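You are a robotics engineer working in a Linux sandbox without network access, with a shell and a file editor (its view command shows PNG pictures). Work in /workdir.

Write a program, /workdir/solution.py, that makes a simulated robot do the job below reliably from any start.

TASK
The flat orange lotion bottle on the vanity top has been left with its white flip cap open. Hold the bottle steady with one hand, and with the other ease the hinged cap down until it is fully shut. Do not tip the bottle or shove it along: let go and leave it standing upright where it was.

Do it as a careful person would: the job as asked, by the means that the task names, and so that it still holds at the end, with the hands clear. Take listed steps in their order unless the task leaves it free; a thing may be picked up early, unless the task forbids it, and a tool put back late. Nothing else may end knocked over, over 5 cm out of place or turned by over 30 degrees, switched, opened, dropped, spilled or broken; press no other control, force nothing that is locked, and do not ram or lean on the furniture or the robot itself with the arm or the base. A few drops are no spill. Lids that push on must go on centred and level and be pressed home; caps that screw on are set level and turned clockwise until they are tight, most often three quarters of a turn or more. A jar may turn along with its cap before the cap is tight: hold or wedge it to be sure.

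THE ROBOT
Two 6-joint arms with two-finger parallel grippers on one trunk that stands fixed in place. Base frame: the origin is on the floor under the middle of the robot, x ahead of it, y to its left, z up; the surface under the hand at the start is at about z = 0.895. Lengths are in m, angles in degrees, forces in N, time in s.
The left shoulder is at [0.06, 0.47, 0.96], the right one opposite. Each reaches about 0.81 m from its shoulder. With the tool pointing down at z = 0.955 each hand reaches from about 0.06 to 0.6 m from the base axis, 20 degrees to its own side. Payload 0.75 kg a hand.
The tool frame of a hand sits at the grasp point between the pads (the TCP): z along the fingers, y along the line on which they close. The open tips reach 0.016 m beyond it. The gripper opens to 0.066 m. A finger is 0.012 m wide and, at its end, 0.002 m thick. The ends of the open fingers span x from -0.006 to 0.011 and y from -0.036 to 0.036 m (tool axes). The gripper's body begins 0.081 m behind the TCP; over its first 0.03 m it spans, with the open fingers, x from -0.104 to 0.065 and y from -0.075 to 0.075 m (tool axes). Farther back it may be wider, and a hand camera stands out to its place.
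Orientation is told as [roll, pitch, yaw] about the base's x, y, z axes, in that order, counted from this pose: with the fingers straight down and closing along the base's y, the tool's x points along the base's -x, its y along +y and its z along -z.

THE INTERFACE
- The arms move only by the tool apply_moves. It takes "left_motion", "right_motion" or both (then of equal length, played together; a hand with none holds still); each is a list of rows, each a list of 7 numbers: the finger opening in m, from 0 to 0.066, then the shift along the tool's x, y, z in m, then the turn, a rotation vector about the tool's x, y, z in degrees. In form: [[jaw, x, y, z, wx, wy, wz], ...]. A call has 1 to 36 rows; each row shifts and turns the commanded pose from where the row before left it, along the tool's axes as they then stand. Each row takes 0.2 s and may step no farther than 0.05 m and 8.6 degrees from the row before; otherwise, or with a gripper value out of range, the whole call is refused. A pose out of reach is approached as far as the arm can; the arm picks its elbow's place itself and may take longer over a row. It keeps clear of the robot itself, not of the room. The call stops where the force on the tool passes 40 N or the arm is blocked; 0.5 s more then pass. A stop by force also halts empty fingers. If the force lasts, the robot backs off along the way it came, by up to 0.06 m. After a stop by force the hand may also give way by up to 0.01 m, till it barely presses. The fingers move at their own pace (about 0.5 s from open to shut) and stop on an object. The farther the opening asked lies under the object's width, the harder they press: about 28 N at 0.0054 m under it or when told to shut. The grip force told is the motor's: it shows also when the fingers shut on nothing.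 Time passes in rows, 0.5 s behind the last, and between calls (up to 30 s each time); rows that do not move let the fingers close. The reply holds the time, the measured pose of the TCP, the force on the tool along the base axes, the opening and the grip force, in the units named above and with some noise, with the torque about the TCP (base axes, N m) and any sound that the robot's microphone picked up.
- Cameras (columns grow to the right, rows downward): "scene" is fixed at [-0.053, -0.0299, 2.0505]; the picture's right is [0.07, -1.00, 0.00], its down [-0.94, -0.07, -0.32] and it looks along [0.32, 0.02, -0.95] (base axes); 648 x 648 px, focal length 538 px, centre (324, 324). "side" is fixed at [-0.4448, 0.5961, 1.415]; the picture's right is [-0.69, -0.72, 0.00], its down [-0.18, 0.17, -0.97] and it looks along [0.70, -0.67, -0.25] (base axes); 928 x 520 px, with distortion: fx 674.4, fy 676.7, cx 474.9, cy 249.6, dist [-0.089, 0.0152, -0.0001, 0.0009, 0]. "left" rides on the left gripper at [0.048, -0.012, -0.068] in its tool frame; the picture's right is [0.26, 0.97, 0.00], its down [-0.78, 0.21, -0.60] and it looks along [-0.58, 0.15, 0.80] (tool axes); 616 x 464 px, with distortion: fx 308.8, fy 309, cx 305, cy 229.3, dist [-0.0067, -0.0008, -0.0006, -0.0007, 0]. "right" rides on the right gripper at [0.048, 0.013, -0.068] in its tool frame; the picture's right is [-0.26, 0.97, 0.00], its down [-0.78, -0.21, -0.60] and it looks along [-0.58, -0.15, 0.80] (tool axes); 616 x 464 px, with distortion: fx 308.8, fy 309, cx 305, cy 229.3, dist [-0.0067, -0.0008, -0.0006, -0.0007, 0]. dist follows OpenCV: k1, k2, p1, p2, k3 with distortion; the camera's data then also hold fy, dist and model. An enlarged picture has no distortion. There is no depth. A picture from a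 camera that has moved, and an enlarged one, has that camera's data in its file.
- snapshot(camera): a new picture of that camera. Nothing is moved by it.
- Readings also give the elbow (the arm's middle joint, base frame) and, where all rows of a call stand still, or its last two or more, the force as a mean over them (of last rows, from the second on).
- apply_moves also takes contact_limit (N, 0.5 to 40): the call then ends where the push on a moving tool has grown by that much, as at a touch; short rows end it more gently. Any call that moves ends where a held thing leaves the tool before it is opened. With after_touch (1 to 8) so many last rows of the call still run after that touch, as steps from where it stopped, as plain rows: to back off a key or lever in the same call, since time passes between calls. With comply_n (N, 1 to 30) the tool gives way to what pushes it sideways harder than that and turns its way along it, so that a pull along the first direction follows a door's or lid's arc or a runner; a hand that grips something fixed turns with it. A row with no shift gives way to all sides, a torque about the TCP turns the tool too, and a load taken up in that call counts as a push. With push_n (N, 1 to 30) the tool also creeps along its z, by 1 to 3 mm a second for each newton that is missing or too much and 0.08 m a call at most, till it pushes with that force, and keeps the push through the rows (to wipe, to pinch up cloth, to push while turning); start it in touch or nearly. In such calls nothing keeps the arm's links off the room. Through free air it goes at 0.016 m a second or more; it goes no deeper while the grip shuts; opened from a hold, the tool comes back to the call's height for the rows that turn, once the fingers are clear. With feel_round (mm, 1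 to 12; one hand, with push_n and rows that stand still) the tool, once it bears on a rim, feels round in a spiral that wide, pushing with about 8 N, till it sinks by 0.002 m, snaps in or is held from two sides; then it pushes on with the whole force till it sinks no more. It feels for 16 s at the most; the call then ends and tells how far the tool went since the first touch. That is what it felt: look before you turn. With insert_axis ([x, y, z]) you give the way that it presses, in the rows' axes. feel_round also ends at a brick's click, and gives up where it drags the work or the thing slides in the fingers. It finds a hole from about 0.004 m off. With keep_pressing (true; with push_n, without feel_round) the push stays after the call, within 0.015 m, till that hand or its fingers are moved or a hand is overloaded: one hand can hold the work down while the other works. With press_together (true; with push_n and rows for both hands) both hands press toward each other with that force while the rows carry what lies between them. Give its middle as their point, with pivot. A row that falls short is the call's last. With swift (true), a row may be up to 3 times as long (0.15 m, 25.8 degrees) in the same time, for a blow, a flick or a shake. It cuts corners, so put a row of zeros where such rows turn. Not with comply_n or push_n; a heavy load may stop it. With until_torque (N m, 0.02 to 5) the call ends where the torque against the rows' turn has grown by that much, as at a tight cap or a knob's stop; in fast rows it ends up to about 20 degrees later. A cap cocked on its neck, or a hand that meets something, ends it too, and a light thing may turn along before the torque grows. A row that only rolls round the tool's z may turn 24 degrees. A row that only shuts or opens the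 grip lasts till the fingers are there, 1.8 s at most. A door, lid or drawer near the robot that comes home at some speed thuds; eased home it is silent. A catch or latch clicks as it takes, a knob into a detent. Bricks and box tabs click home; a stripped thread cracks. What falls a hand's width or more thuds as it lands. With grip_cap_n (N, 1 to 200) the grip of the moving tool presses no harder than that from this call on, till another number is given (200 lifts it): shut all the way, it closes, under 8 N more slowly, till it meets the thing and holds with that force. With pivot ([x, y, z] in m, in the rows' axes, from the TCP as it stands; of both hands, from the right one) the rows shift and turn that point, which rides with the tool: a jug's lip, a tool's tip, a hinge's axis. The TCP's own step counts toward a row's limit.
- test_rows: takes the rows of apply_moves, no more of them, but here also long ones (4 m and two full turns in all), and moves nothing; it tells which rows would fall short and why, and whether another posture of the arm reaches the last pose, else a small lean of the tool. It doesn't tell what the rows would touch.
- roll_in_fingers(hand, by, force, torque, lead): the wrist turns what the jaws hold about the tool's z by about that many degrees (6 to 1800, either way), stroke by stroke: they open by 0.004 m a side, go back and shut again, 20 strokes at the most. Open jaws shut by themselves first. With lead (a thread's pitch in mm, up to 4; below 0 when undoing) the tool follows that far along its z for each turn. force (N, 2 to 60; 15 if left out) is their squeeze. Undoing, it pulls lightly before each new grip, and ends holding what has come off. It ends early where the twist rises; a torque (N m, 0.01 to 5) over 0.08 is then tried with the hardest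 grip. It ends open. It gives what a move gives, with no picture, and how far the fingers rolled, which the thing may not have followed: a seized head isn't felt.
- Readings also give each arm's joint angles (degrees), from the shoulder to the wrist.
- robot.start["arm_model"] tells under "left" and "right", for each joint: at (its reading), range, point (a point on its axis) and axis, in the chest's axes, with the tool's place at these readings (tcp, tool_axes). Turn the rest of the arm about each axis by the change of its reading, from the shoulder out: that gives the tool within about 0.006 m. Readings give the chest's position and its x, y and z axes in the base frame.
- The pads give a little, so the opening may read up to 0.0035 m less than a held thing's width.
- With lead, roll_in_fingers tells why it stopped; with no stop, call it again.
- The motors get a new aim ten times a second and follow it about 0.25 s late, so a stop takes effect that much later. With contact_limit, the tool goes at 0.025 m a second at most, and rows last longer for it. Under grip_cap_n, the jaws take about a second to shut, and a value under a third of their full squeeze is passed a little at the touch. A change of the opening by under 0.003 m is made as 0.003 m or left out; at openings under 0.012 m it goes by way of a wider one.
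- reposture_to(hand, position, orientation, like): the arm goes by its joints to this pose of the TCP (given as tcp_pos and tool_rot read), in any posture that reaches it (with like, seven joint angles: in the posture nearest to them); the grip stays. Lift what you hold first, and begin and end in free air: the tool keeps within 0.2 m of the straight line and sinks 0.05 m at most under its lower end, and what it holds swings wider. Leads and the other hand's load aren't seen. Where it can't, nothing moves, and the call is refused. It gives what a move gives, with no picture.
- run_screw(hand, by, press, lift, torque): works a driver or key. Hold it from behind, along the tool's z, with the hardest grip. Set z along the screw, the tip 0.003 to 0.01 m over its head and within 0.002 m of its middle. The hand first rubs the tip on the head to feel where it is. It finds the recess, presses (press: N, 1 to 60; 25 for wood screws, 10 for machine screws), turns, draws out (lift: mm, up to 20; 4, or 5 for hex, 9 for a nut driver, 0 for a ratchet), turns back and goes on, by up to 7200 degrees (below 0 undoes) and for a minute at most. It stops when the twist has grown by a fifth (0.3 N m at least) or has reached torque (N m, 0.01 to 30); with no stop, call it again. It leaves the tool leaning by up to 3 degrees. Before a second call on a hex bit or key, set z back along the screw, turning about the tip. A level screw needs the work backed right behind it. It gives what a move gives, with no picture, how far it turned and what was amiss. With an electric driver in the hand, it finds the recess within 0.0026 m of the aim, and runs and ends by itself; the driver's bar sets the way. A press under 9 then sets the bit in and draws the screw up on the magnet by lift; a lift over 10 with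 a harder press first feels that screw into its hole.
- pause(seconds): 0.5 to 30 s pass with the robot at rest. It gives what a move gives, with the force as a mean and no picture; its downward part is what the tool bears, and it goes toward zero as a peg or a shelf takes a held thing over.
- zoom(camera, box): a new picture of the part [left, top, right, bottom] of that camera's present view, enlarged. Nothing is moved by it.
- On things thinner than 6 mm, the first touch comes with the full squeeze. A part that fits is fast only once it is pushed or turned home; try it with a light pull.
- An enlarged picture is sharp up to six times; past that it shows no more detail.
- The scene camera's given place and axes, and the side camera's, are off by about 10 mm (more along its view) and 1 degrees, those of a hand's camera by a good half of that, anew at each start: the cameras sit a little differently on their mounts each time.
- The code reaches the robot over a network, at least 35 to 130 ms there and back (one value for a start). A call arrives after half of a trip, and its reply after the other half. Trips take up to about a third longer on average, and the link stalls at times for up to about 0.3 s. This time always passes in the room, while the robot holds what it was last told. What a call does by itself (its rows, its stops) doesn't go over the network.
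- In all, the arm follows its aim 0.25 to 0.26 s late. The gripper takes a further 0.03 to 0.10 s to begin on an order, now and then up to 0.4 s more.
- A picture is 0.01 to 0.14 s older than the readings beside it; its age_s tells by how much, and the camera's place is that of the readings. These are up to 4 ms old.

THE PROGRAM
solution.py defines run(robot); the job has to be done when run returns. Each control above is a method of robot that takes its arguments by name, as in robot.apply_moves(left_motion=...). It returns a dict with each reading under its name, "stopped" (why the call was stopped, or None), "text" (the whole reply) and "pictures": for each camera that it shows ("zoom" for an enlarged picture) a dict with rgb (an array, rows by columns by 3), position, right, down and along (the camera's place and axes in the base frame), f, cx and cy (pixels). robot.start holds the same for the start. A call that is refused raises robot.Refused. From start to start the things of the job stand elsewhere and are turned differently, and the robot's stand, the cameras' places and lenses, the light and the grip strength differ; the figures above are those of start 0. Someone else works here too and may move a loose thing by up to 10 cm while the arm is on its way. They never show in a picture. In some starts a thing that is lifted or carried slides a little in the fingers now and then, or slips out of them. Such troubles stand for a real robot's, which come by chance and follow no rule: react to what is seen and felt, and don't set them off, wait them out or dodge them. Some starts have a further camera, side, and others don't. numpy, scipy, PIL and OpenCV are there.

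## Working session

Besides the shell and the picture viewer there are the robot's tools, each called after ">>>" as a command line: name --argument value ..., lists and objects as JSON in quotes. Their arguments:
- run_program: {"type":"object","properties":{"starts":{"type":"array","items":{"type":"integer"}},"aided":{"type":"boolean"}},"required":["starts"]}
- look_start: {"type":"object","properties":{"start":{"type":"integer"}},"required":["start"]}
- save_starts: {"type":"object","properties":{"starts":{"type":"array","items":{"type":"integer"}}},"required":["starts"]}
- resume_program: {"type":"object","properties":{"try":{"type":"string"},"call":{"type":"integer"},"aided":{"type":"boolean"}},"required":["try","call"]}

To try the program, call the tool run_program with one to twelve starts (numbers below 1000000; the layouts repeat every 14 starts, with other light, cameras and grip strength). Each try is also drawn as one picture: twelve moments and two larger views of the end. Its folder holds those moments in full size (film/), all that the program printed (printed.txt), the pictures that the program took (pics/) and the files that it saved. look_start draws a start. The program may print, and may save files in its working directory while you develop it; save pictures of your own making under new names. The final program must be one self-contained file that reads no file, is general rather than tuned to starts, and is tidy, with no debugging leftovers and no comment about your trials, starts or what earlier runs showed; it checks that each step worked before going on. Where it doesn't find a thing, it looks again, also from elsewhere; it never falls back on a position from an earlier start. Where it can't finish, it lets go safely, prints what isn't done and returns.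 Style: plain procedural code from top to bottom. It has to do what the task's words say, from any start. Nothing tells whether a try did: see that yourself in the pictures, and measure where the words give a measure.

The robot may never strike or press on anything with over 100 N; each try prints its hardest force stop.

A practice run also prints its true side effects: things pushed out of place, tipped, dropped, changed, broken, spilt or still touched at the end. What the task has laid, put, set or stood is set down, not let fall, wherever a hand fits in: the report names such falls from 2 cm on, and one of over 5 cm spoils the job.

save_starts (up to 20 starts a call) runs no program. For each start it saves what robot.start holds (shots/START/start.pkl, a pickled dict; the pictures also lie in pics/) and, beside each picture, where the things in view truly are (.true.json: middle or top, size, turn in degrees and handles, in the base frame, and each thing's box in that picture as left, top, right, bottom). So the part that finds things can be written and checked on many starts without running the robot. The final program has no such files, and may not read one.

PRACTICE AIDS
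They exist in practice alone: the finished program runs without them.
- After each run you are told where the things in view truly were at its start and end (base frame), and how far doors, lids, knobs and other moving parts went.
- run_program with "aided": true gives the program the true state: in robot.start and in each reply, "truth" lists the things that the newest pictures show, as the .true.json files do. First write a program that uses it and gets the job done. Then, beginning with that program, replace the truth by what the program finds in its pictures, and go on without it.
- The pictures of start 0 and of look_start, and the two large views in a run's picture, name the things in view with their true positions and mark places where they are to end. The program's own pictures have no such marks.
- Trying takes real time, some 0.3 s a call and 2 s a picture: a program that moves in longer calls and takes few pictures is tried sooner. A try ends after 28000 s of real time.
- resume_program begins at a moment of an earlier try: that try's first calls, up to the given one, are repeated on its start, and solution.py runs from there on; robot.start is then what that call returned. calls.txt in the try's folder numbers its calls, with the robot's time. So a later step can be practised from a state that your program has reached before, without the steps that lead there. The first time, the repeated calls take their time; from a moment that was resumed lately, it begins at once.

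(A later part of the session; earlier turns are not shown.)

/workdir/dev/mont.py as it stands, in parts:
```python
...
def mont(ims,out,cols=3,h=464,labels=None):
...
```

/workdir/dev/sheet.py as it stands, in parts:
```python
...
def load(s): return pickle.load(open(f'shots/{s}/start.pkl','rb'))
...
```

View /workdir/dev/m.png

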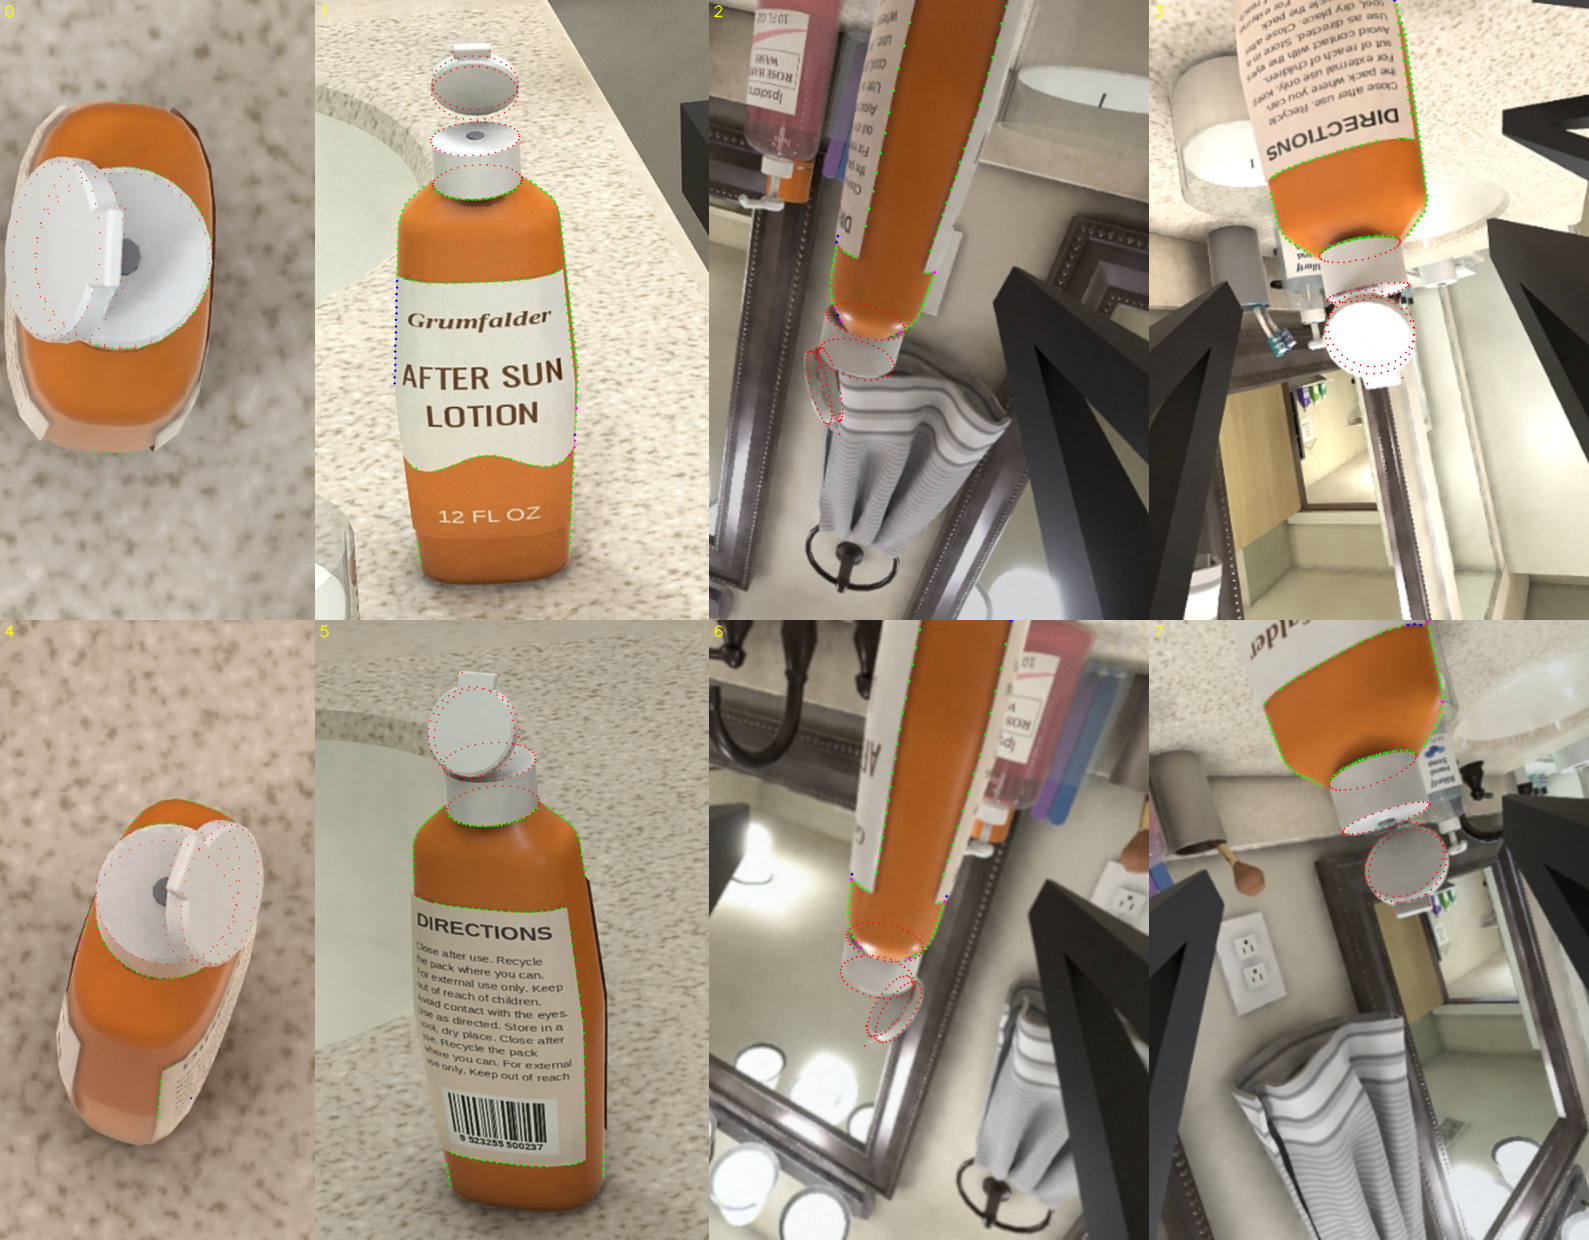

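```bash
cd /workdir; cat > dev/p0_head.py <<'E'
"""Shut the flip cap of the orange lotion bottle: one hand holds the bottle, the other presses the lid home.

A model of the bottle is fitted to the pictures. The fixed cameras give its rough place. Each hand is then
steered by its own camera, relative to the bottle as that hand sees it, which cancels the arm's errors.

The bottle's frame has its origin under the foot, x along the flat faces, y toward the hinge and z up.
A "place" is the pair (origin, axes) of that frame in base coordinates.
"""
import cv2
import numpy as np
from scipy.ndimage import map_coordinates
from scipy.spatial.transform import Rotation

UP = np.array([0.0, 0.0, 1.0])
COUNTER_Z = 0.895


class Unfinished(Exception):
    """A step that could not be done."""


# ---------------------------------------------------------------- geometry

def turn(rotvec):
    return Rotation.from_rotvec(rotvec).as_matrix()


def turn_between(a, b):
    """Rotation vector, in degrees and outer axes, that takes the axes a to the axes b."""
    return Rotation.from_matrix(b @ a.T).as_rotvec(degrees=True)


def heading(degrees):
    return np.array([np.cos(np.radians(degrees)), np.sin(np.radians(degrees)), 0.0])


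def bearing(v):
    return np.degrees(np.arctan2(v[1], v[0]))


def unit(v):
    return v / (np.linalg.norm(v, axis=-1, keepdims=True) + 1e-12)


def pointing(azimuth, dip):
    """Tool axes for fingers that point along the azimuth, dipped below level, with the camera underneath."""
    z = np.cos(np.radians(dip)) * heading(azimuth) - np.sin(np.radians(dip)) * UP
    y = heading(azimuth + 90)
    return np.column_stack([np.cross(y, z), y, z])


def on_bottle(place, points):
    return place[0] + np.asarray(points) @ place[1].T


E
cat > dev/p1_see.py <<'E'
# ---------------------------------------------------------------- the bottle's shape

MIDDLE = np.array([0.0, 0.0, 0.13])
HINGE = np.array([0.0, 0.016, 0.183])
LEVELS = np.array([0.0, 0.082, 0.1493, 0.1538, 0.166])
WIDTHS = np.array([0.826, 1.0, 0.858, 0.808, 0.44])
AROUND = np.linspace(0, 2 * np.pi, 60, endpoint=False)
LABEL_TOP = 0.132


def body_point(angle, z, proud=0.0):
    scale = np.interp(z, LEVELS, WIDTHS)
    c, s = np.cos(angle), np.sin(angle)
    r = (np.abs(c) ** 3 + np.abs(s) ** 3) ** (-1 / 3)
    return np.stack(np.broadcast_arrays((0.0351 * scale + proud) * r * c, (0.0202 * scale + proud) * r * s, z), -1)


def disc(radius, y, heights):
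    return np.vstack([np.column_stack([radius * np.cos(AROUND), y + radius * np.sin(AROUND), np.full(len(AROUND), z)])
                      for z in heights])


def label(first, last, bottom):
    """The white part of a label: its facets, and points on its border with the border's direction and the normal."""
    angles = np.linspace(first, last, 25)
    low = bottom(body_point(angles, 0.056)[:, 0])
    grid = np.array([body_point(angles, z + 0 * low, 0.0009) for z in (low, LEVELS[1], LABEL_TOP)])
    facets = np.stack([grid[:-1, :-1], grid[:-1, 1:], grid[1:, 1:], grid[1:, :-1]], 2).reshape(-1, 4, 3)
    rising = np.linspace(low[0], LABEL_TOP, 25)
    points, along, normals = [], [], []
    for a, z in ((angles, low), (last + 0 * low, rising), (angles[::-1], LABEL_TOP + 0 * low), (first + 0 * low, rising[::-1])):
        side = body_point(a, z, 0.0009)
        normal = np.cross(body_point(a + 1e-3, z) - body_point(a, z), body_point(a, z + 1e-4) - body_point(a, z))
        points.append(side[1:-1])
        along.append(unit(side[2:] - side[:-2]))
        normals.append(unit(normal)[1:-1])
    return facets, np.vstack(points), np.vstack(along), np.vstack(normals)


BODY = body_point(AROUND[None], LEVELS[:, None]).reshape(-1, 3)
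COLLAR = disc(0.0164, 0.0, (0.1644, 0.182))
LID_DISC = disc(0.0162, -0.016, (0.0015, 0.006))
LID_TAB = np.array([[x, y, z] for x in (-0.007, 0.007) for y in (-0.031, -0.038) for z in (0.003, 0.006)])
BACK_LABEL = label(0.553, np.pi - 0.553, lambda x: 0.0237 + 0 * x)
FRONT_LABEL = label(np.pi + 0.485, 2 * np.pi - 0.485, lambda x: 0.0562 + 0.0037 * np.cos(130 * x))
LABEL_FACETS, LABEL_POINTS, LABEL_ALONG, LABEL_NORMALS = (np.concatenate(p) for p in zip(BACK_LABEL, FRONT_LABEL))


def lid_parts(opening):
    swing = turn([-np.radians(opening), 0, 0])
    return [HINGE + part @ swing.T for part in (LID_DISC, LID_TAB)]


# ---------------------------------------------------------------- pictures

def camera_axes(picture):
    return np.column_stack([picture["right"], picture["down"], picture["along"]])


def project(picture, points):
    d = (points - picture["position"]) @ camera_axes(picture)
    depth = np.maximum(d[..., 2], 0.005)
    x, y = d[..., 0] / depth, d[..., 1] / depth
    if "dist" in picture:
        k1, k2 = picture["dist"][:2]
        r2 = np.minimum(x * x + y * y, 2.0)
        x, y = x * (1 + r2 * (k1 + r2 * k2)), y * (1 + r2 * (k1 + r2 * k2))
    return np.stack([picture["cx"] + picture["f"] * x, picture["cy"] + picture.get("fy", picture["f"]) * y], -1)


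def pixels_per_mm(picture, point):
    return 0.001 * picture["f"] / max(0.03, (point - picture["position"]) @ picture["along"])


def sample(image, pixels):
    return map_coordinates(image, [pixels[..., 1] - 0.5, pixels[..., 0] - 0.5], order=1, cval=np.nan)


def orange_mask(picture):
    r, g, b = np.moveaxis(cv2.blur(picture["rgb"].astype(np.float32), (3, 3)), 2, 0)
    return ((b < 0.43 * r) & (r > 65) & (g > 0.27 * r) & (g < 0.74 * r) & (g > 1.1 * b)).astype(np.float32)


def outline(pixels, points, spacing):
    """Evenly spaced points on the outline of a convex part, their outward normals in the picture, and the polygon."""
    corners = cv2.convexHull(pixels.astype(np.float32), returnPoints=False)[:, 0]
    polygon, points = pixels[corners], points[corners]
    sides = np.roll(polygon, -1, 0) - polygon
    run = np.r_[0, np.cumsum(np.linalg.norm(sides, axis=1))]
    at = np.arange(spacing / 2, run[-1], spacing)
    k = np.searchsorted(run, at) - 1
    share = ((at - run[k]) / (run[k + 1] - run[k]))[:, None]
    return points[k] + share * (np.roll(points, -1, 0) - points)[k], unit(sides[k])[:, ::-1] * [1, -1], polygon


def depth_in(polygon, pixels):
    """How far pixels lie inside a convex polygon (below 0: outside)."""
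    outward = unit(np.roll(polygon, -1, 0) - polygon)[:, ::-1] * [1, -1]
    return ((polygon[None] - pixels[:, None]) * outward).sum(2).min(1)


def find_edges(image, pixels, normals, reach, least):
    """The steepest fall of the image along each normal within reach, and whether there is a clear one."""
    offsets = np.arange(-reach - 1.5, reach + 1.51, 0.5)
    profile = sample(image, pixels[:, None] + offsets[None, :, None] * normals[:, None])
    fall, offsets = np.nan_to_num(profile[:, :-6] - profile[:, 6:]), offsets[3:-3]
    weight = np.clip(fall - 0.5 * fall.max(1, keepdims=True), 0, None)
    weight *= np.abs(offsets - offsets[fall.argmax(1)][:, None]) < 3.5
    found = pixels + ((weight * offsets).sum(1) / (weight.sum(1) + 1e-9))[:, None] * normals
    return found, fall.max(1) > least


def robust_step(misfit, x, sigma, scale):
    """Gauss-Newton steps on misfit(x), with outliers beyond scale played down and x held toward 0 by sigma."""
    for _ in range(4):
        e = misfit(x)
        jacobian = np.column_stack([(misfit(x + 1e-5 * d) - e) / 1e-5 for d in np.eye(len(x))])
        weighted = jacobian.T / (scale ** 2 + e ** 2)
        x = x - np.linalg.solve(weighted @ jacobian + np.diag(sigma ** -2), weighted @ e + x / sigma ** 2)
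    return x


# ---------------------------------------------------------------- fitting the bottle

def orange_template(picture, place, opening, shrink):
    """The bottle's orange parts as the camera would show them, shrunk, and the template's corner in that picture."""
    def pixels(points):
        return project(picture, on_bottle(place, points)) * shrink
    size = np.array(picture["rgb"].shape[1::-1]) * shrink
    body = pixels(BODY)
    corner = np.floor(np.clip(body.min(0) - 2, -0.3 * size, size))
    end = np.ceil(np.clip(body.max(0) + 2, corner + 2, 1.3 * size))
    template = np.zeros((end - corner)[::-1].astype(int), np.float32)

    def fixed_point(p):
        return np.round((p - corner - 0.5) * 16).astype(np.int32)
    cv2.fillConvexPoly(template, cv2.convexHull(fixed_point(body)), 1.0, shift=4)
    facets = pixels(LABEL_FACETS)
    a, b = facets[:, 2] - facets[:, 0], facets[:, 3] - facets[:, 1]
    white = list(fixed_point(facets[a[:, 0] * b[:, 1] < a[:, 1] * b[:, 0]]))
    if (picture["position"] - place[0]) @ place[1][:, 2] > LEVELS[-1]:
        white += [cv2.convexHull(fixed_point(pixels(part))) for part in [COLLAR] + lid_parts(opening)]
    for polygon in white:
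        cv2.fillConvexPoly(template, polygon, 0.0, shift=4)
    return template, corner.astype(int)


def best_match(picture, places, opening, reach, level):
    """Slide each of the places by up to reach (m) across the view; return the one that covers the orange best.

    With level, the bottle keeps its height. The second result is the share of overlap, 0 to 1.
    """
    middle = on_bottle(places[0], MIDDLE)
    per_mm = pixels_per_mm(picture, middle)
    shrink = min(2.0, 1.0 / per_mm)
    orange = cv2.resize(orange_mask(picture), None, fx=shrink, fy=shrink, interpolation=cv2.INTER_AREA)
    slide = max(1, int(1000 * reach * per_mm * shrink))
    pad = slide + max(orange.shape) // 3 + 4
    orange, seen = np.pad(orange, pad), np.pad(np.ones_like(orange), pad)
    best = (places[0], 0.0)
    for place in places:
        template, corner = orange_template(picture, place, opening, shrink)
        left, top = corner + pad - slide
        window = np.s_[top:top + template.shape[0] + 2 * slide, left:left + template.shape[1] + 2 * slide]
        surround = cv2.dilate(template, np.ones((7, 7), np.uint8))
        both = cv2.matchTemplate(orange[window], template, cv2.TM_CCORR)
        either = (cv2.matchTemplate(seen[window], template, cv2.TM_CCORR) - both
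                  + cv2.matchTemplate(orange[window], surround, cv2.TM_CCORR))
        _, overlap, _, at = cv2.minMaxLoc(both / np.maximum(either, 0.5 * template.sum() + 1))
        if overlap > best[1]:
            middle = on_bottle(place, MIDDLE)
            shift = camera_axes(picture)[:, :2] @ (np.array(at) - slide) / (1000 * shrink * pixels_per_mm(picture, middle))
            if level:
                ray = middle + shift - picture["position"]
                shift = shift - ray * shift[2] / min(ray[2], -0.1)
            best = ((place[0] + shift, place[1]), overlap)
    return best


def orange_borders(picture, place, opening):
    """Model points where the camera should see the orange end, with normals that point away from the orange."""
    def pixels(points):
        return project(picture, on_bottle(place, points))
    mm = pixels_per_mm(picture, on_bottle(place, MIDDLE))
    eye = (picture["position"] - place[0]) @ place[1]
    rim, rim_normals, body = outline(pixels(BODY), BODY, 2.5 * mm)
    neck, neck_normals, collar = outline(pixels(COLLAR), COLLAR, 2.0 * mm)
    lid = np.vstack(lid_parts(opening))
    lid = outline(pixels(lid), lid, mm)[2]
    from_above = eye[2] > LEVELS[-1]

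    def uncovered(points):
        return ~(from_above & (np.maximum(depth_in(collar, pixels(points)), depth_in(lid, pixels(points))) > -mm))
    labelled = (np.abs(rim[:, 1]) > 0.14 * np.abs(rim[:, 0])) & (rim[:, 2] > 0.015) & (rim[:, 2] < LABEL_TOP + 0.002)
    on_rim = ~labelled & (rim[:, 2] < 0.162) & uncovered(rim)
    on_neck = from_above & (depth_in(body, pixels(neck)) > 2 * mm) & (depth_in(lid, pixels(neck)) < -mm)
    on_label = (((LABEL_NORMALS * unit(eye - LABEL_POINTS)).sum(1) > 0.2) & uncovered(LABEL_POINTS)
                & (depth_in(body, pixels(LABEL_POINTS)) > 1.5 * mm))
    label_normals = unit(pixels(LABEL_POINTS + 1e-4 * LABEL_ALONG) - pixels(LABEL_POINTS))[:, ::-1] * [1, -1]
    points = np.vstack([rim[on_rim], neck[on_neck], LABEL_POINTS[on_label]])
    normals = np.vstack([rim_normals[on_rim], -neck_normals[on_neck], label_normals[on_label]])
    size = np.array(picture["rgb"].shape[1::-1])
    shown = ((pixels(points) > 5) & (pixels(points) < size - 5)).all(1)
    for polygon in picture.get("fingers", ()):
        shown &= depth_in(polygon, pixels(points)) < -6
    return points[shown], normals[shown]


def refine(picture, place, opening, sigma, reaches=(5, 3, 2, 1.5)):
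    """Fit the place to the borders of the orange. Returns it with the share of the borders that agree.

    sigma tells how far the place may be off: three shifts in m and three turns in radians.
    """
    rgb = picture["rgb"].astype(np.float32)
    orangeness = rgb[..., 0] - 1.3 * rgb[..., 2]
    middle = on_bottle(place, MIDDLE)
    mm = pixels_per_mm(picture, middle)

    def moved(x):
        axes = turn(x[3:]) @ place[1]
        return middle + x[:3] - axes @ MIDDLE, axes
    x = np.zeros(6)
    for reach in reaches:
        points, normals = orange_borders(picture, moved(x), opening)
        if len(points) < 15:
            return place, 0.0
        found, clear = find_edges(orangeness, project(picture, on_bottle(moved(x), points)), normals, max(3, reach * mm), 20)

        def misfit(x):
            return ((project(picture, on_bottle(moved(x), points)) - found) * normals).sum(1)[clear] / mm
        x = robust_step(misfit, x, np.array(sigma), 0.3 * reach)
    return moved(x), float((np.abs(misfit(x)) < max(0.6, 1 / mm)).sum() / len(points))


def lid_evidence(picture, place, openings):
    """For each opening of the lid, how well edges in the picture follow its outline, 0 to 1."""
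    def pixels(points):
        return project(picture, on_bottle(place, points))
    mm = pixels_per_mm(picture, on_bottle(place, HINGE))
    smooth = cv2.GaussianBlur(np.log(picture["rgb"].astype(np.float32) + 30), (0, 0), max(0.8, 0.2 * mm))
    slopes = [[cv2.Sobel(smooth[..., c], cv2.CV_32F, 1 - k, k) * mm / 8 for k in (0, 1)] for c in (0, 2)]
    collar = outline(pixels(COLLAR), COLLAR, mm)[2]
    evidence = []
    for opening in openings:
        parts = [outline(pixels(part), part, mm) for part in lid_parts(opening)]
        scores = []
        for (points, normals, _), other in zip(parts, parts[::-1]):
            at = pixels(points)
            free = (depth_in(other[2], at) < 0) & (depth_in(collar, at) < -0.8 * mm)
            at, normals = at[free], normals[free]
            along = normals[:, ::-1] * [1, -1]
            across = np.linspace(-0.6, 0.6, 5)[:, None, None, None] * normals
            grid = at + mm * (across + np.linspace(-1, 1, 5)[:, None, None] * along)
            strength = 0
            for gx, gy in slopes:
                g = np.nan_to_num(np.stack([sample(gx, grid), sample(gy, grid)], -1))
                clean = np.abs((g * normals).sum(-1).mean(1)) - 1.5 * np.abs((g * along).sum(-1)).mean(1)
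                strength = np.maximum(strength, clean.max(0))
            scores.append(strength / (strength + 0.05))
        evidence.append(np.concatenate(scores + [[0.0]]).mean())
    return np.array(evidence)


E
cat > dev/t1.py <<'E'
import sys,pickle,time; sys.path.insert(0,'dev'); from mont import mont
exec(open('dev/p0_head.py').read()); exec(open('dev/p1_see.py').read())
V=[]
for s in (1,4,5,7,8,13):
    st,log=pickle.load(open(f'runs/004_start{s}/log.pkl','rb')); b=[o for o in st['truth'] if o['name']=='after sun lotion'][0]
    true=(np.array([*b['centre'][:2],COUNTER_Z]),turn(np.radians(b['yaw'])*UP))
    for tag,rd,r in log:
        (k,c),=r['pictures'].items(); t=time.time()
        if tag in('scene','side'):
            pl,ov=best_match(c,[true],60,.04,True); pl,q=refine(c,pl,60,[.02,.02,.02,.012,.012,.2])
        elif tag.endswith('zoom'):
            pl,q=refine(c,pl,60,[.003,.003,.003,.01,.01,.01],(2,1.5)); ov=0
        else:
            mid=on_bottle(true,MIDDLE); d=unit(mid-c['position'])
            P=[(mid+d*dz-turn(d*np.radians(ro))@true[1]@MIDDLE,turn(d*np.radians(ro))@true[1]) for dz in (0,-.03,-.015,.015,.03) for ro in (0,-7,-3.5,3.5,7)]
            pl,ov=best_match(c,P,60,.06,False); pl,q=refine(c,pl,60,[.02,.02,.02,.07,.07,.07])
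        t=time.time()-t; t2=time.time()
        O=np.arange(0,126,5); ev=lid_evidence(c,pl,O); ev2=lid_evidence(c,(pl[0],pl[1]@turn(np.pi*UP)),O)
        print(s,tag,f'ov {ov:.2f} q {q:.2f} t {t:.2f} {time.time()-t2:.2f}',((on_bottle(pl,MIDDLE)-on_bottle(true,MIDDLE))@true[1]*1000).round(1),(turn_between(true[1],pl[1])@true[1]).round(1),f'lid {O[ev.argmax()]} {ev.max():.2f} med {np.median(ev):.2f} flip {O[ev2.argmax()]} {ev2.max():.2f}')
        V.append((tag,c,pl))
pickle.dump(V,open('dev/views.pkl','wb'))
E
python3 dev/t1.py
```

```text
1 scene ov 0.74 q 1.00 t 0.03 0.10 [ 6.3  1.3 -0.8] [ 0.1 -0.2  0.6] lid 60 0.88 med 0.17 flip 10 0.72
1 side ov 0.89 q 0.98 t 0.03 0.08 [-8.1  6.5 -4.3] [ 0.6 -0.6 -0.4] lid 60 0.46 med 0.17 flip 0 0.19
1 hold_far ov 0.87 q 0.88 t 0.14 0.07 [ 2.  -6.8 -1.2] [-2.4 -0.6 -1.3] lid 60 0.46 med 0.22 flip 75 0.31
1 push_far ov 0.86 q 1.00 t 0.11 0.10 [-0.9 -2.4  6.9] [ 0.2 -3.1  1.3] lid 60 0.68 med 0.20 flip 50 0.36
1 hold_near ov 0.92 q 0.89 t 0.15 0.08 [ 3.9 -4.9  1.5] [-2.4  0.5 -1. ] lid 60 0.61 med 0.20 flip 70 0.47
1 hold_near_zoom ov 0.00 q 0.81 t 0.01 0.08 [ 4.7 -5.   1.5] [-2.2  0.5 -1. ] lid 60 0.80 med 0.19 flip 70 0.54
1 push_near ov 0.90 q 1.00 t 0.10 0.08 [ 0.8 -3.8  5.9] [-0.3 -2.7  1.6] lid 60 0.69 med 0.24 flip 50 0.49
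1 push_near_zoom ov 0.00 q 1.00 t 0.01 0.08 [ 0.6 -4.   6. ] [-0.3 -2.7  1.8] lid 60 0.77 med 0.26 flip 50 0.52
4 scene ov 0.69 q 1.00 t 0.02 0.09 [ 11.3  12.1 -18.1] [ 0.1 -0.1 -1.5] lid 60 0.88 med 0.17 flip 10 0.72
4 side ov 0.87 q 0.86 t 0.03 0.09 [ 2.3  4.3 -3.2] [ 1.2  0.1 -0.3] lid 55 0.75 med 0.39 flip 55 0.32
4 hold_far ov 0.86 q 0.96 t 0.13 0.07 [ -0.  -15.6  -5.1] [ 1.  -0.7  1.4] lid 65 0.49 med 0.20 flip 85 0.14
4 push_far ov 0.86 q 0.95 t 0.14 0.08 [-6.3 -8.9 15. ] [-2.3 -0.5  1.8] lid 65 0.57 med 0.21 flip 65 0.35
4 hold_near ov 0.92 q 0.93 t 0.18 0.08 [  0.  -14.   -2.1] [ 1.1 -0.4  1.7] lid 60 0.54 med 0.29 flip 0 0.34
4 hold_near_zoom ov 0.00 q 0.92 t 0.01 0.08 [  0.9 -13.8  -2.4] [ 1.2 -0.4  1.6] lid 60 0.74 med 0.34 flip 0 0.37
4 push_near ov 0.92 q 1.00 t 0.12 0.08 [-8.7 -6.7 10.8] [-2.6 -0.3  0.5] lid 60 0.72 med 0.22 flip 60 0.34
4 push_near_zoom ov 0.00 q 1.00 t 0.01 0.09 [-8.6 -6.5 11. ] [-2.7 -0.3  0.5] lid 60 0.85 med 0.24 flip 5 0.41
5 scene ov 0.59 q 0.98 t 0.03 0.09 [ 11.5 -11.6   0.4] [-0.7 -0.6  0.1] lid 60 0.86 med 0.16 flip 5 0.47
5 side ov 0.89 q 0.87 t 0.03 0.08 [  2.5 -10.1  -0.8] [-1.  -0.5  0.1] lid 60 0.72 med 0.07 flip 95 0.21
5 hold_far ov 0.66 q 1.00 t 0.14 0.08 [  6.2  -9.8 -15.1] [ 5.5  1.8 -1.7] lid 65 0.47 med 0.12 flip 0 0.25
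5 push_far ov 0.66 q 0.98 t 0.17 0.08 [2.2 8.7 2.5] [2.3 1.7 0. ] lid 65 0.69 med 0.40 flip 0 0.34
5 hold_near ov 0.84 q 1.00 t 0.15 0.08 [  8.9 -14.5 -10.9] [ 5.5  1.6 -2.2] lid 60 0.51 med 0.23 flip 95 0.40
5 hold_near_zoom ov 0.00 q 0.00 t 0.00 0.08 [  8.9 -14.5 -10.9] [ 5.5  1.6 -2.2] lid 60 0.69 med 0.25 flip 100 0.54
5 push_near ov 0.91 q 1.00 t 0.10 0.09 [1.5 6.  2.1] [ 1.4  1.6 -0.3] lid 65 0.71 med 0.41 flip 0 0.44
5 push_near_zoom ov 0.00 q 0.98 t 0.01 0.08 [1.5 5.3 2.6] [ 0.8  1.7 -0.4] lid 60 0.85 med 0.44 flip 0 0.42
7 scene ov 0.83 q 1.00 t 0.02 0.08 [ 1.4 -2.9  1.8] [-0.5 -0.1  0. ] lid 65 0.68 med 0.22 flip 65 0.32
7 side ov 0.92 q 0.86 t 0.03 0.09 [ 5.1  9.6 -3.6] [-0.6 -0.3  1.6] lid 60 0.57 med 0.12 flip 55 0.20
7 hold_far ov 0.90 q 0.88 t 0.16 0.08 [16.1  3.9 -7.1] [-2.7  2.1  0.7] lid 70 0.37 med 0.13 flip 85 0.41
7 push_far ov 0.87 q 0.88 t 0.11 0.08 [-1.8  0.4  1.2] [-0.9  1.4  0.3] lid 60 0.49 med 0.10 flip 80 0.29
7 hold_near ov 0.91 q 0.93 t 0.15 0.07 [15.8  3.7 -5.7] [-2.7  1.8 -0.4] lid 80 0.39 med 0.18 flip 95 0.58
7 hold_near_zoom ov 0.00 q 0.67 t 0.01 0.08 [15.   4.  -4.4] [-2.8  1.8 -0.4] lid 75 0.47 med 0.18 flip 95 0.64
7 push_near ov 0.92 q 1.00 t 0.10 0.08 [-0.8  1.3  0.4] [-1.3  1.3  1.1] lid 60 0.67 med 0.20 flip 5 0.24
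7 push_near_zoom ov 0.00 q 1.00 t 0.01 0.08 [-0.5  1.6  0.8] [-1.3  1.3  1.1] lid 60 0.77 med 0.21 flip 5 0.26
8 scene ov 0.65 q 0.86 t 0.03 0.09 [-9.6 23.2 -3.5] [ 0.7  0.6 -0.1] lid 60 0.83 med 0.18 flip 0 0.38
8 side ov 0.88 q 0.86 t 0.03 0.09 [-2.9  2.6 -0.1] [-0.9 -0.3  0.2] lid 60 0.56 med 0.12 flip 55 0.23
8 hold_far ov 0.87 q 1.00 t 0.15 0.07 [1.7 3.8 1.6] [-2.5 -1.8 -0.2] lid 60 0.55 med 0.22 flip 0 0.16
8 push_far ov 0.71 q 1.00 t 0.16 0.08 [-8.2  0.1 -9.8] [-0.8 -3.3  2.6] lid 65 0.71 med 0.45 flip 55 0.36
8 hold_near ov 0.92 q 0.96 t 0.17 0.07 [1.6 3.5 2. ] [-2.2 -1.8  0.6] lid 60 0.49 med 0.28 flip 5 0.16
8 hold_near_zoom ov 0.00 q 0.95 t 0.01 0.07 [0.6 3.3 1.3] [-2.3 -1.7  0.6] lid 60 0.58 med 0.27 flip 0 0.19
8 push_near ov 0.95 q 1.00 t 0.11 0.08 [-6.2 -0.2 -8. ] [-0.9 -3.9  1.4] lid 60 0.73 med 0.46 flip 60 0.37
8 push_near_zoom ov 0.00 q 1.00 t 0.01 0.08 [-6.2 -0.3 -7.8] [-0.9 -3.9  1.4] lid 60 0.88 med 0.49 flip 55 0.47
13 scene ov 0.68 q 1.00 t 0.02 0.09 [ 11.4 -17.5   6.3] [-0.4 -1.  -0.2] lid 60 0.69 med 0.11 flip 60 0.44
13 side ov 0.87 q 0.86 t 0.03 0.09 [-12.3 -12.4  -5.5] [-0.3 -0.6 -0.2] lid 65 0.54 med 0.09 flip 55 0.22
13 hold_far ov 0.77 q 0.77 t 0.13 0.07 [  6.1 -27.9   4.6] [ 3.5 -4.7  5. ] lid 70 0.40 med 0.21 flip 50 0.22
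13 push_far ov 0.90 q 0.78 t 0.11 0.08 [ -2.8 -10.    7.7] [ 1.8 -0.4  1.7] lid 65 0.66 med 0.47 flip 60 0.47
13 hold_near ov 0.86 q 0.51 t 0.15 0.07 [ -2.5 -27.    3.4] [ 2.  -2.8  3. ] lid 55 0.45 med 0.32 flip 20 0.17
13 hold_near_zoom ov 0.00 q 0.71 t 0.01 0.07 [ -2.9 -27.    3.3] [ 2.  -2.8  3. ] lid 55 0.51 med 0.30 flip 15 0.18
13 push_near ov 0.92 q 0.81 t 0.11 0.08 [ -0.9 -10.1   6.4] [ 1.6 -0.5  0.6] lid 60 0.71 med 0.45 flip 60 0.51
13 push_near_zoom ov 0.00 q 1.00 t 0.01 0.08 [ -0.9 -10.3   6.6] [ 1.6 -0.5  0.6] lid 60 0.83 med 0.45 flip 55 0.51
```

```bash
cd /workdir; cat > dev/viz.py <<'E'
def overlay(c,pl,opening=60,scale=2):
    im=cv2.resize(c['rgb'],None,fx=scale,fy=scale); P,N=orange_borders(c,pl,opening)
    for a in project(c,on_bottle(pl,P)): cv2.circle(im,(int(a[0]*scale),int(a[1]*scale)),2,(0,255,0),-1)
    for a in project(c,on_bottle(pl,np.vstack(lid_parts(opening)+[COLLAR]))): cv2.circle(im,(int(a[0]*scale),int(a[1]*scale)),1,(255,0,0),-1)
    return im
E
cat > dev/t2.py <<'E'
import sys,pickle,time; sys.path.insert(0,'dev'); from mont import mont
exec(open('dev/p0_head.py').read()); exec(open('dev/p1_see.py').read()); exec(open('dev/viz.py').read())
V=pickle.load(open('dev/views.pkl','rb'))
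L=[]
for i in (44,42,28,29):
    tag,c,pl=V[i]
    L.append(overlay(c,pl)[:,300:900])
    for k in range(3):
        p2,q=refine(c,pl,60,[.02,.02,.02,.07,.07,.07]); print(i,tag,round(q,2),((on_bottle(p2,MIDDLE)-on_bottle(pl,MIDDLE))@pl[1]*1000).round(1),(turn_between(pl[1],p2[1])@pl[1]).round(1)); pl=p2
mont(L,'dev/m.png',4,600)
E
python3 dev/t2.py
```

```text
44 hold_near 0.45 [ 0.2 -0.1  0.2] [ 0.  -0.2  0.1]
44 hold_near 0.51 [0.8 0.  0.4] [ 0.2 -0.7  0.4]
44 hold_near 0.45 [ 0.5 -0.1  0.5] [ 0.  -0.9  0.1]
42 hold_far 0.78 [ 1.1 -0.1  0.1] [ 0.2 -0.8  0.2]
42 hold_far 0.77 [ 0. -0.  0.] [ 0.  -0.1  0. ]
42 hold_far 0.77 [ 0. -0. -0.] [-0.  0. -0.]
28 hold_near 0.93 [-0.   0.1 -0. ] [0.1 0.  0.3]
28 hold_near 0.93 [ 0.1 -0.1 -0. ] [ 0.   0.1 -0.1]
28 hold_near 0.93 [-0.  0.  0.] [ 0. -0.  0.]
29 hold_near_zoom 0.75 [ 2.4 -1.1  1.8] [-3.5  0.4 -0.8]
29 hold_near_zoom 0.71 [ 0.9 -0.3  0.4] [-0.4  0.3 -0.2]
29 hold_near_zoom 0.74 [-0.5 -0.  -0.2] [-0.4  0.1 -0.1]
```

View /workdir/dev/m.png

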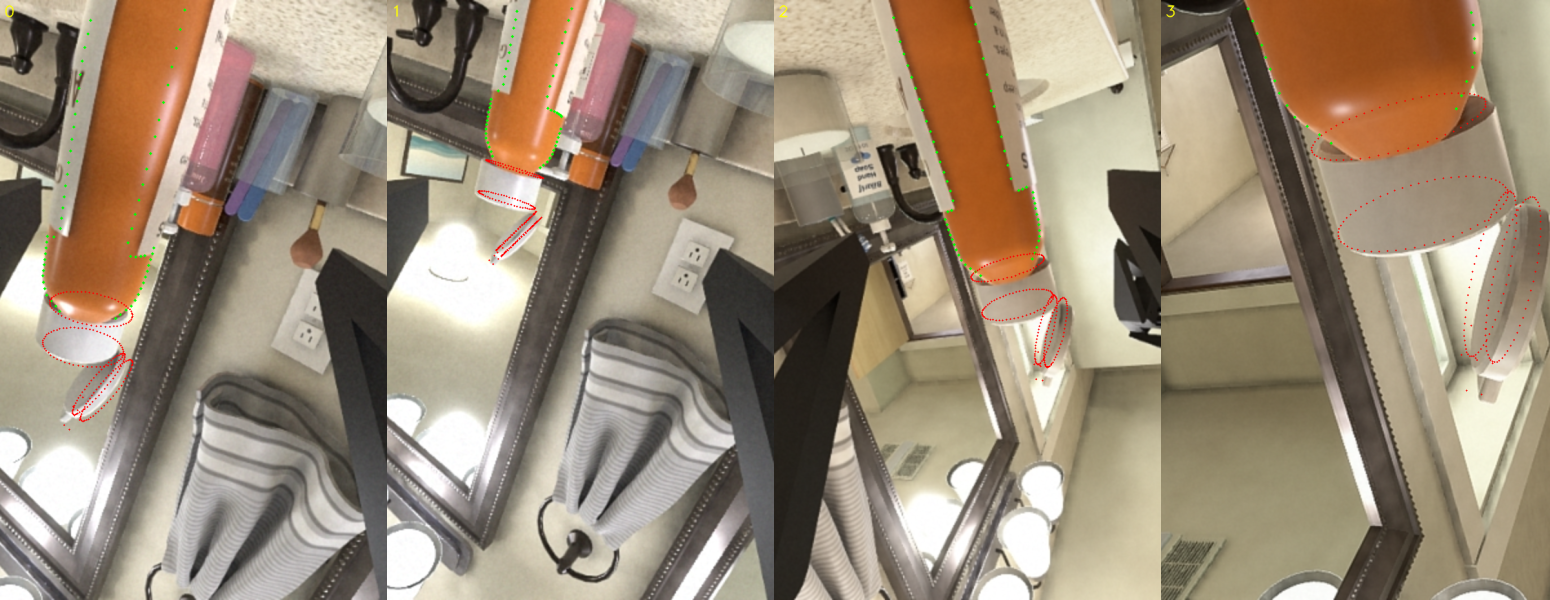

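```bash
cd /workdir; cat > dev/t2.py <<'E'
import sys,pickle,time; sys.path.insert(0,'dev'); from mont import mont
exec(open('dev/p0_head.py').read()); exec(open('dev/p1_see.py').read()); exec(open('dev/viz.py').read())
V=pickle.load(open('dev/views.pkl','rb'))
tag,c,pl=V[44]
P,N=orange_borders(c,pl,60); u=project(c,on_bottle(pl,P)); rgb=c['rgb'].astype(np.float32); mm=pixels_per_mm(c,on_bottle(pl,MIDDLE))
f,cl=find_edges(rgb[...,0]-1.3*rgb[...,2],u,N,5*mm,20)
print(mm)
for p,a,n,b,k in list(zip(P,u,N,f,cl))[::3]: print((p*1000).round(),a.round(),n.round(1),(((b-a)*n).sum()/mm).round(1),k)
E
python3 dev/t2.py
```

```text
2.042986263310445
[  7.  18. 135.] [269. 192.] [1.  0.3] -4.9 True
[  6.  18. 143.] [265. 205.] [1.  0.3] 0.0 True
[  2.  17. 149.] [261. 219.] [0.9 0.4] -0.3 True
[ -8.  16. 154.] [255. 232.] [0.9 0.5] -0.1 True
[-13.  12. 159.] [243. 243.] [0.6 0.8] 0.5 True
[-19. -10. 159.] [193. 237.] [-0.8  0.6] -3.2 True
[-22. -14. 153.] [185. 223.] [-1.   0.1] -0.6 True
[-20. -16. 147.] [184. 209.] [-1.  -0.1] 0.1 True
[-20. -16. 141.] [185. 196.] [-1.  -0.1] 0.0 True
[-20. -16. 135.] [187. 183.] [-1.  -0.1] -0.3 True
[-33.  12.  73.] [287.  37.] [1.  0.2] -1.0 False
[-33.  12.  87.] [277.  79.] [1.  0.2] 0.3 True
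[-32.  12. 100.] [267. 119.] [1.  0.2] -0.4 True
[-31.  11. 114.] [258. 155.] [1.  0.2] 4.7 True
[-30.  11. 127.] [249. 188.] [1.  0.2] 4.4 True
[-25.  15. 132.] [259. 198.] [-0.1 -1. ] 0.1 True
[-31. -10. 129.] [197. 177.] [-1.  -0.1] -3.5 True
[-32. -10. 119.] [200. 152.] [-1.  -0.1] -4.4 True
[-32. -10. 109.] [203. 126.] [-1.  -0.1] -4.8 True
[-33. -10. 100.] [207.  98.] [-1.  -0.1] -5.0 True
[-34. -10.  90.] [211.  68.] [-1.  -0.1] 1.6 False
[-34. -11.  80.] [216.  37.] [-1.  -0.2] 2.1 False
```

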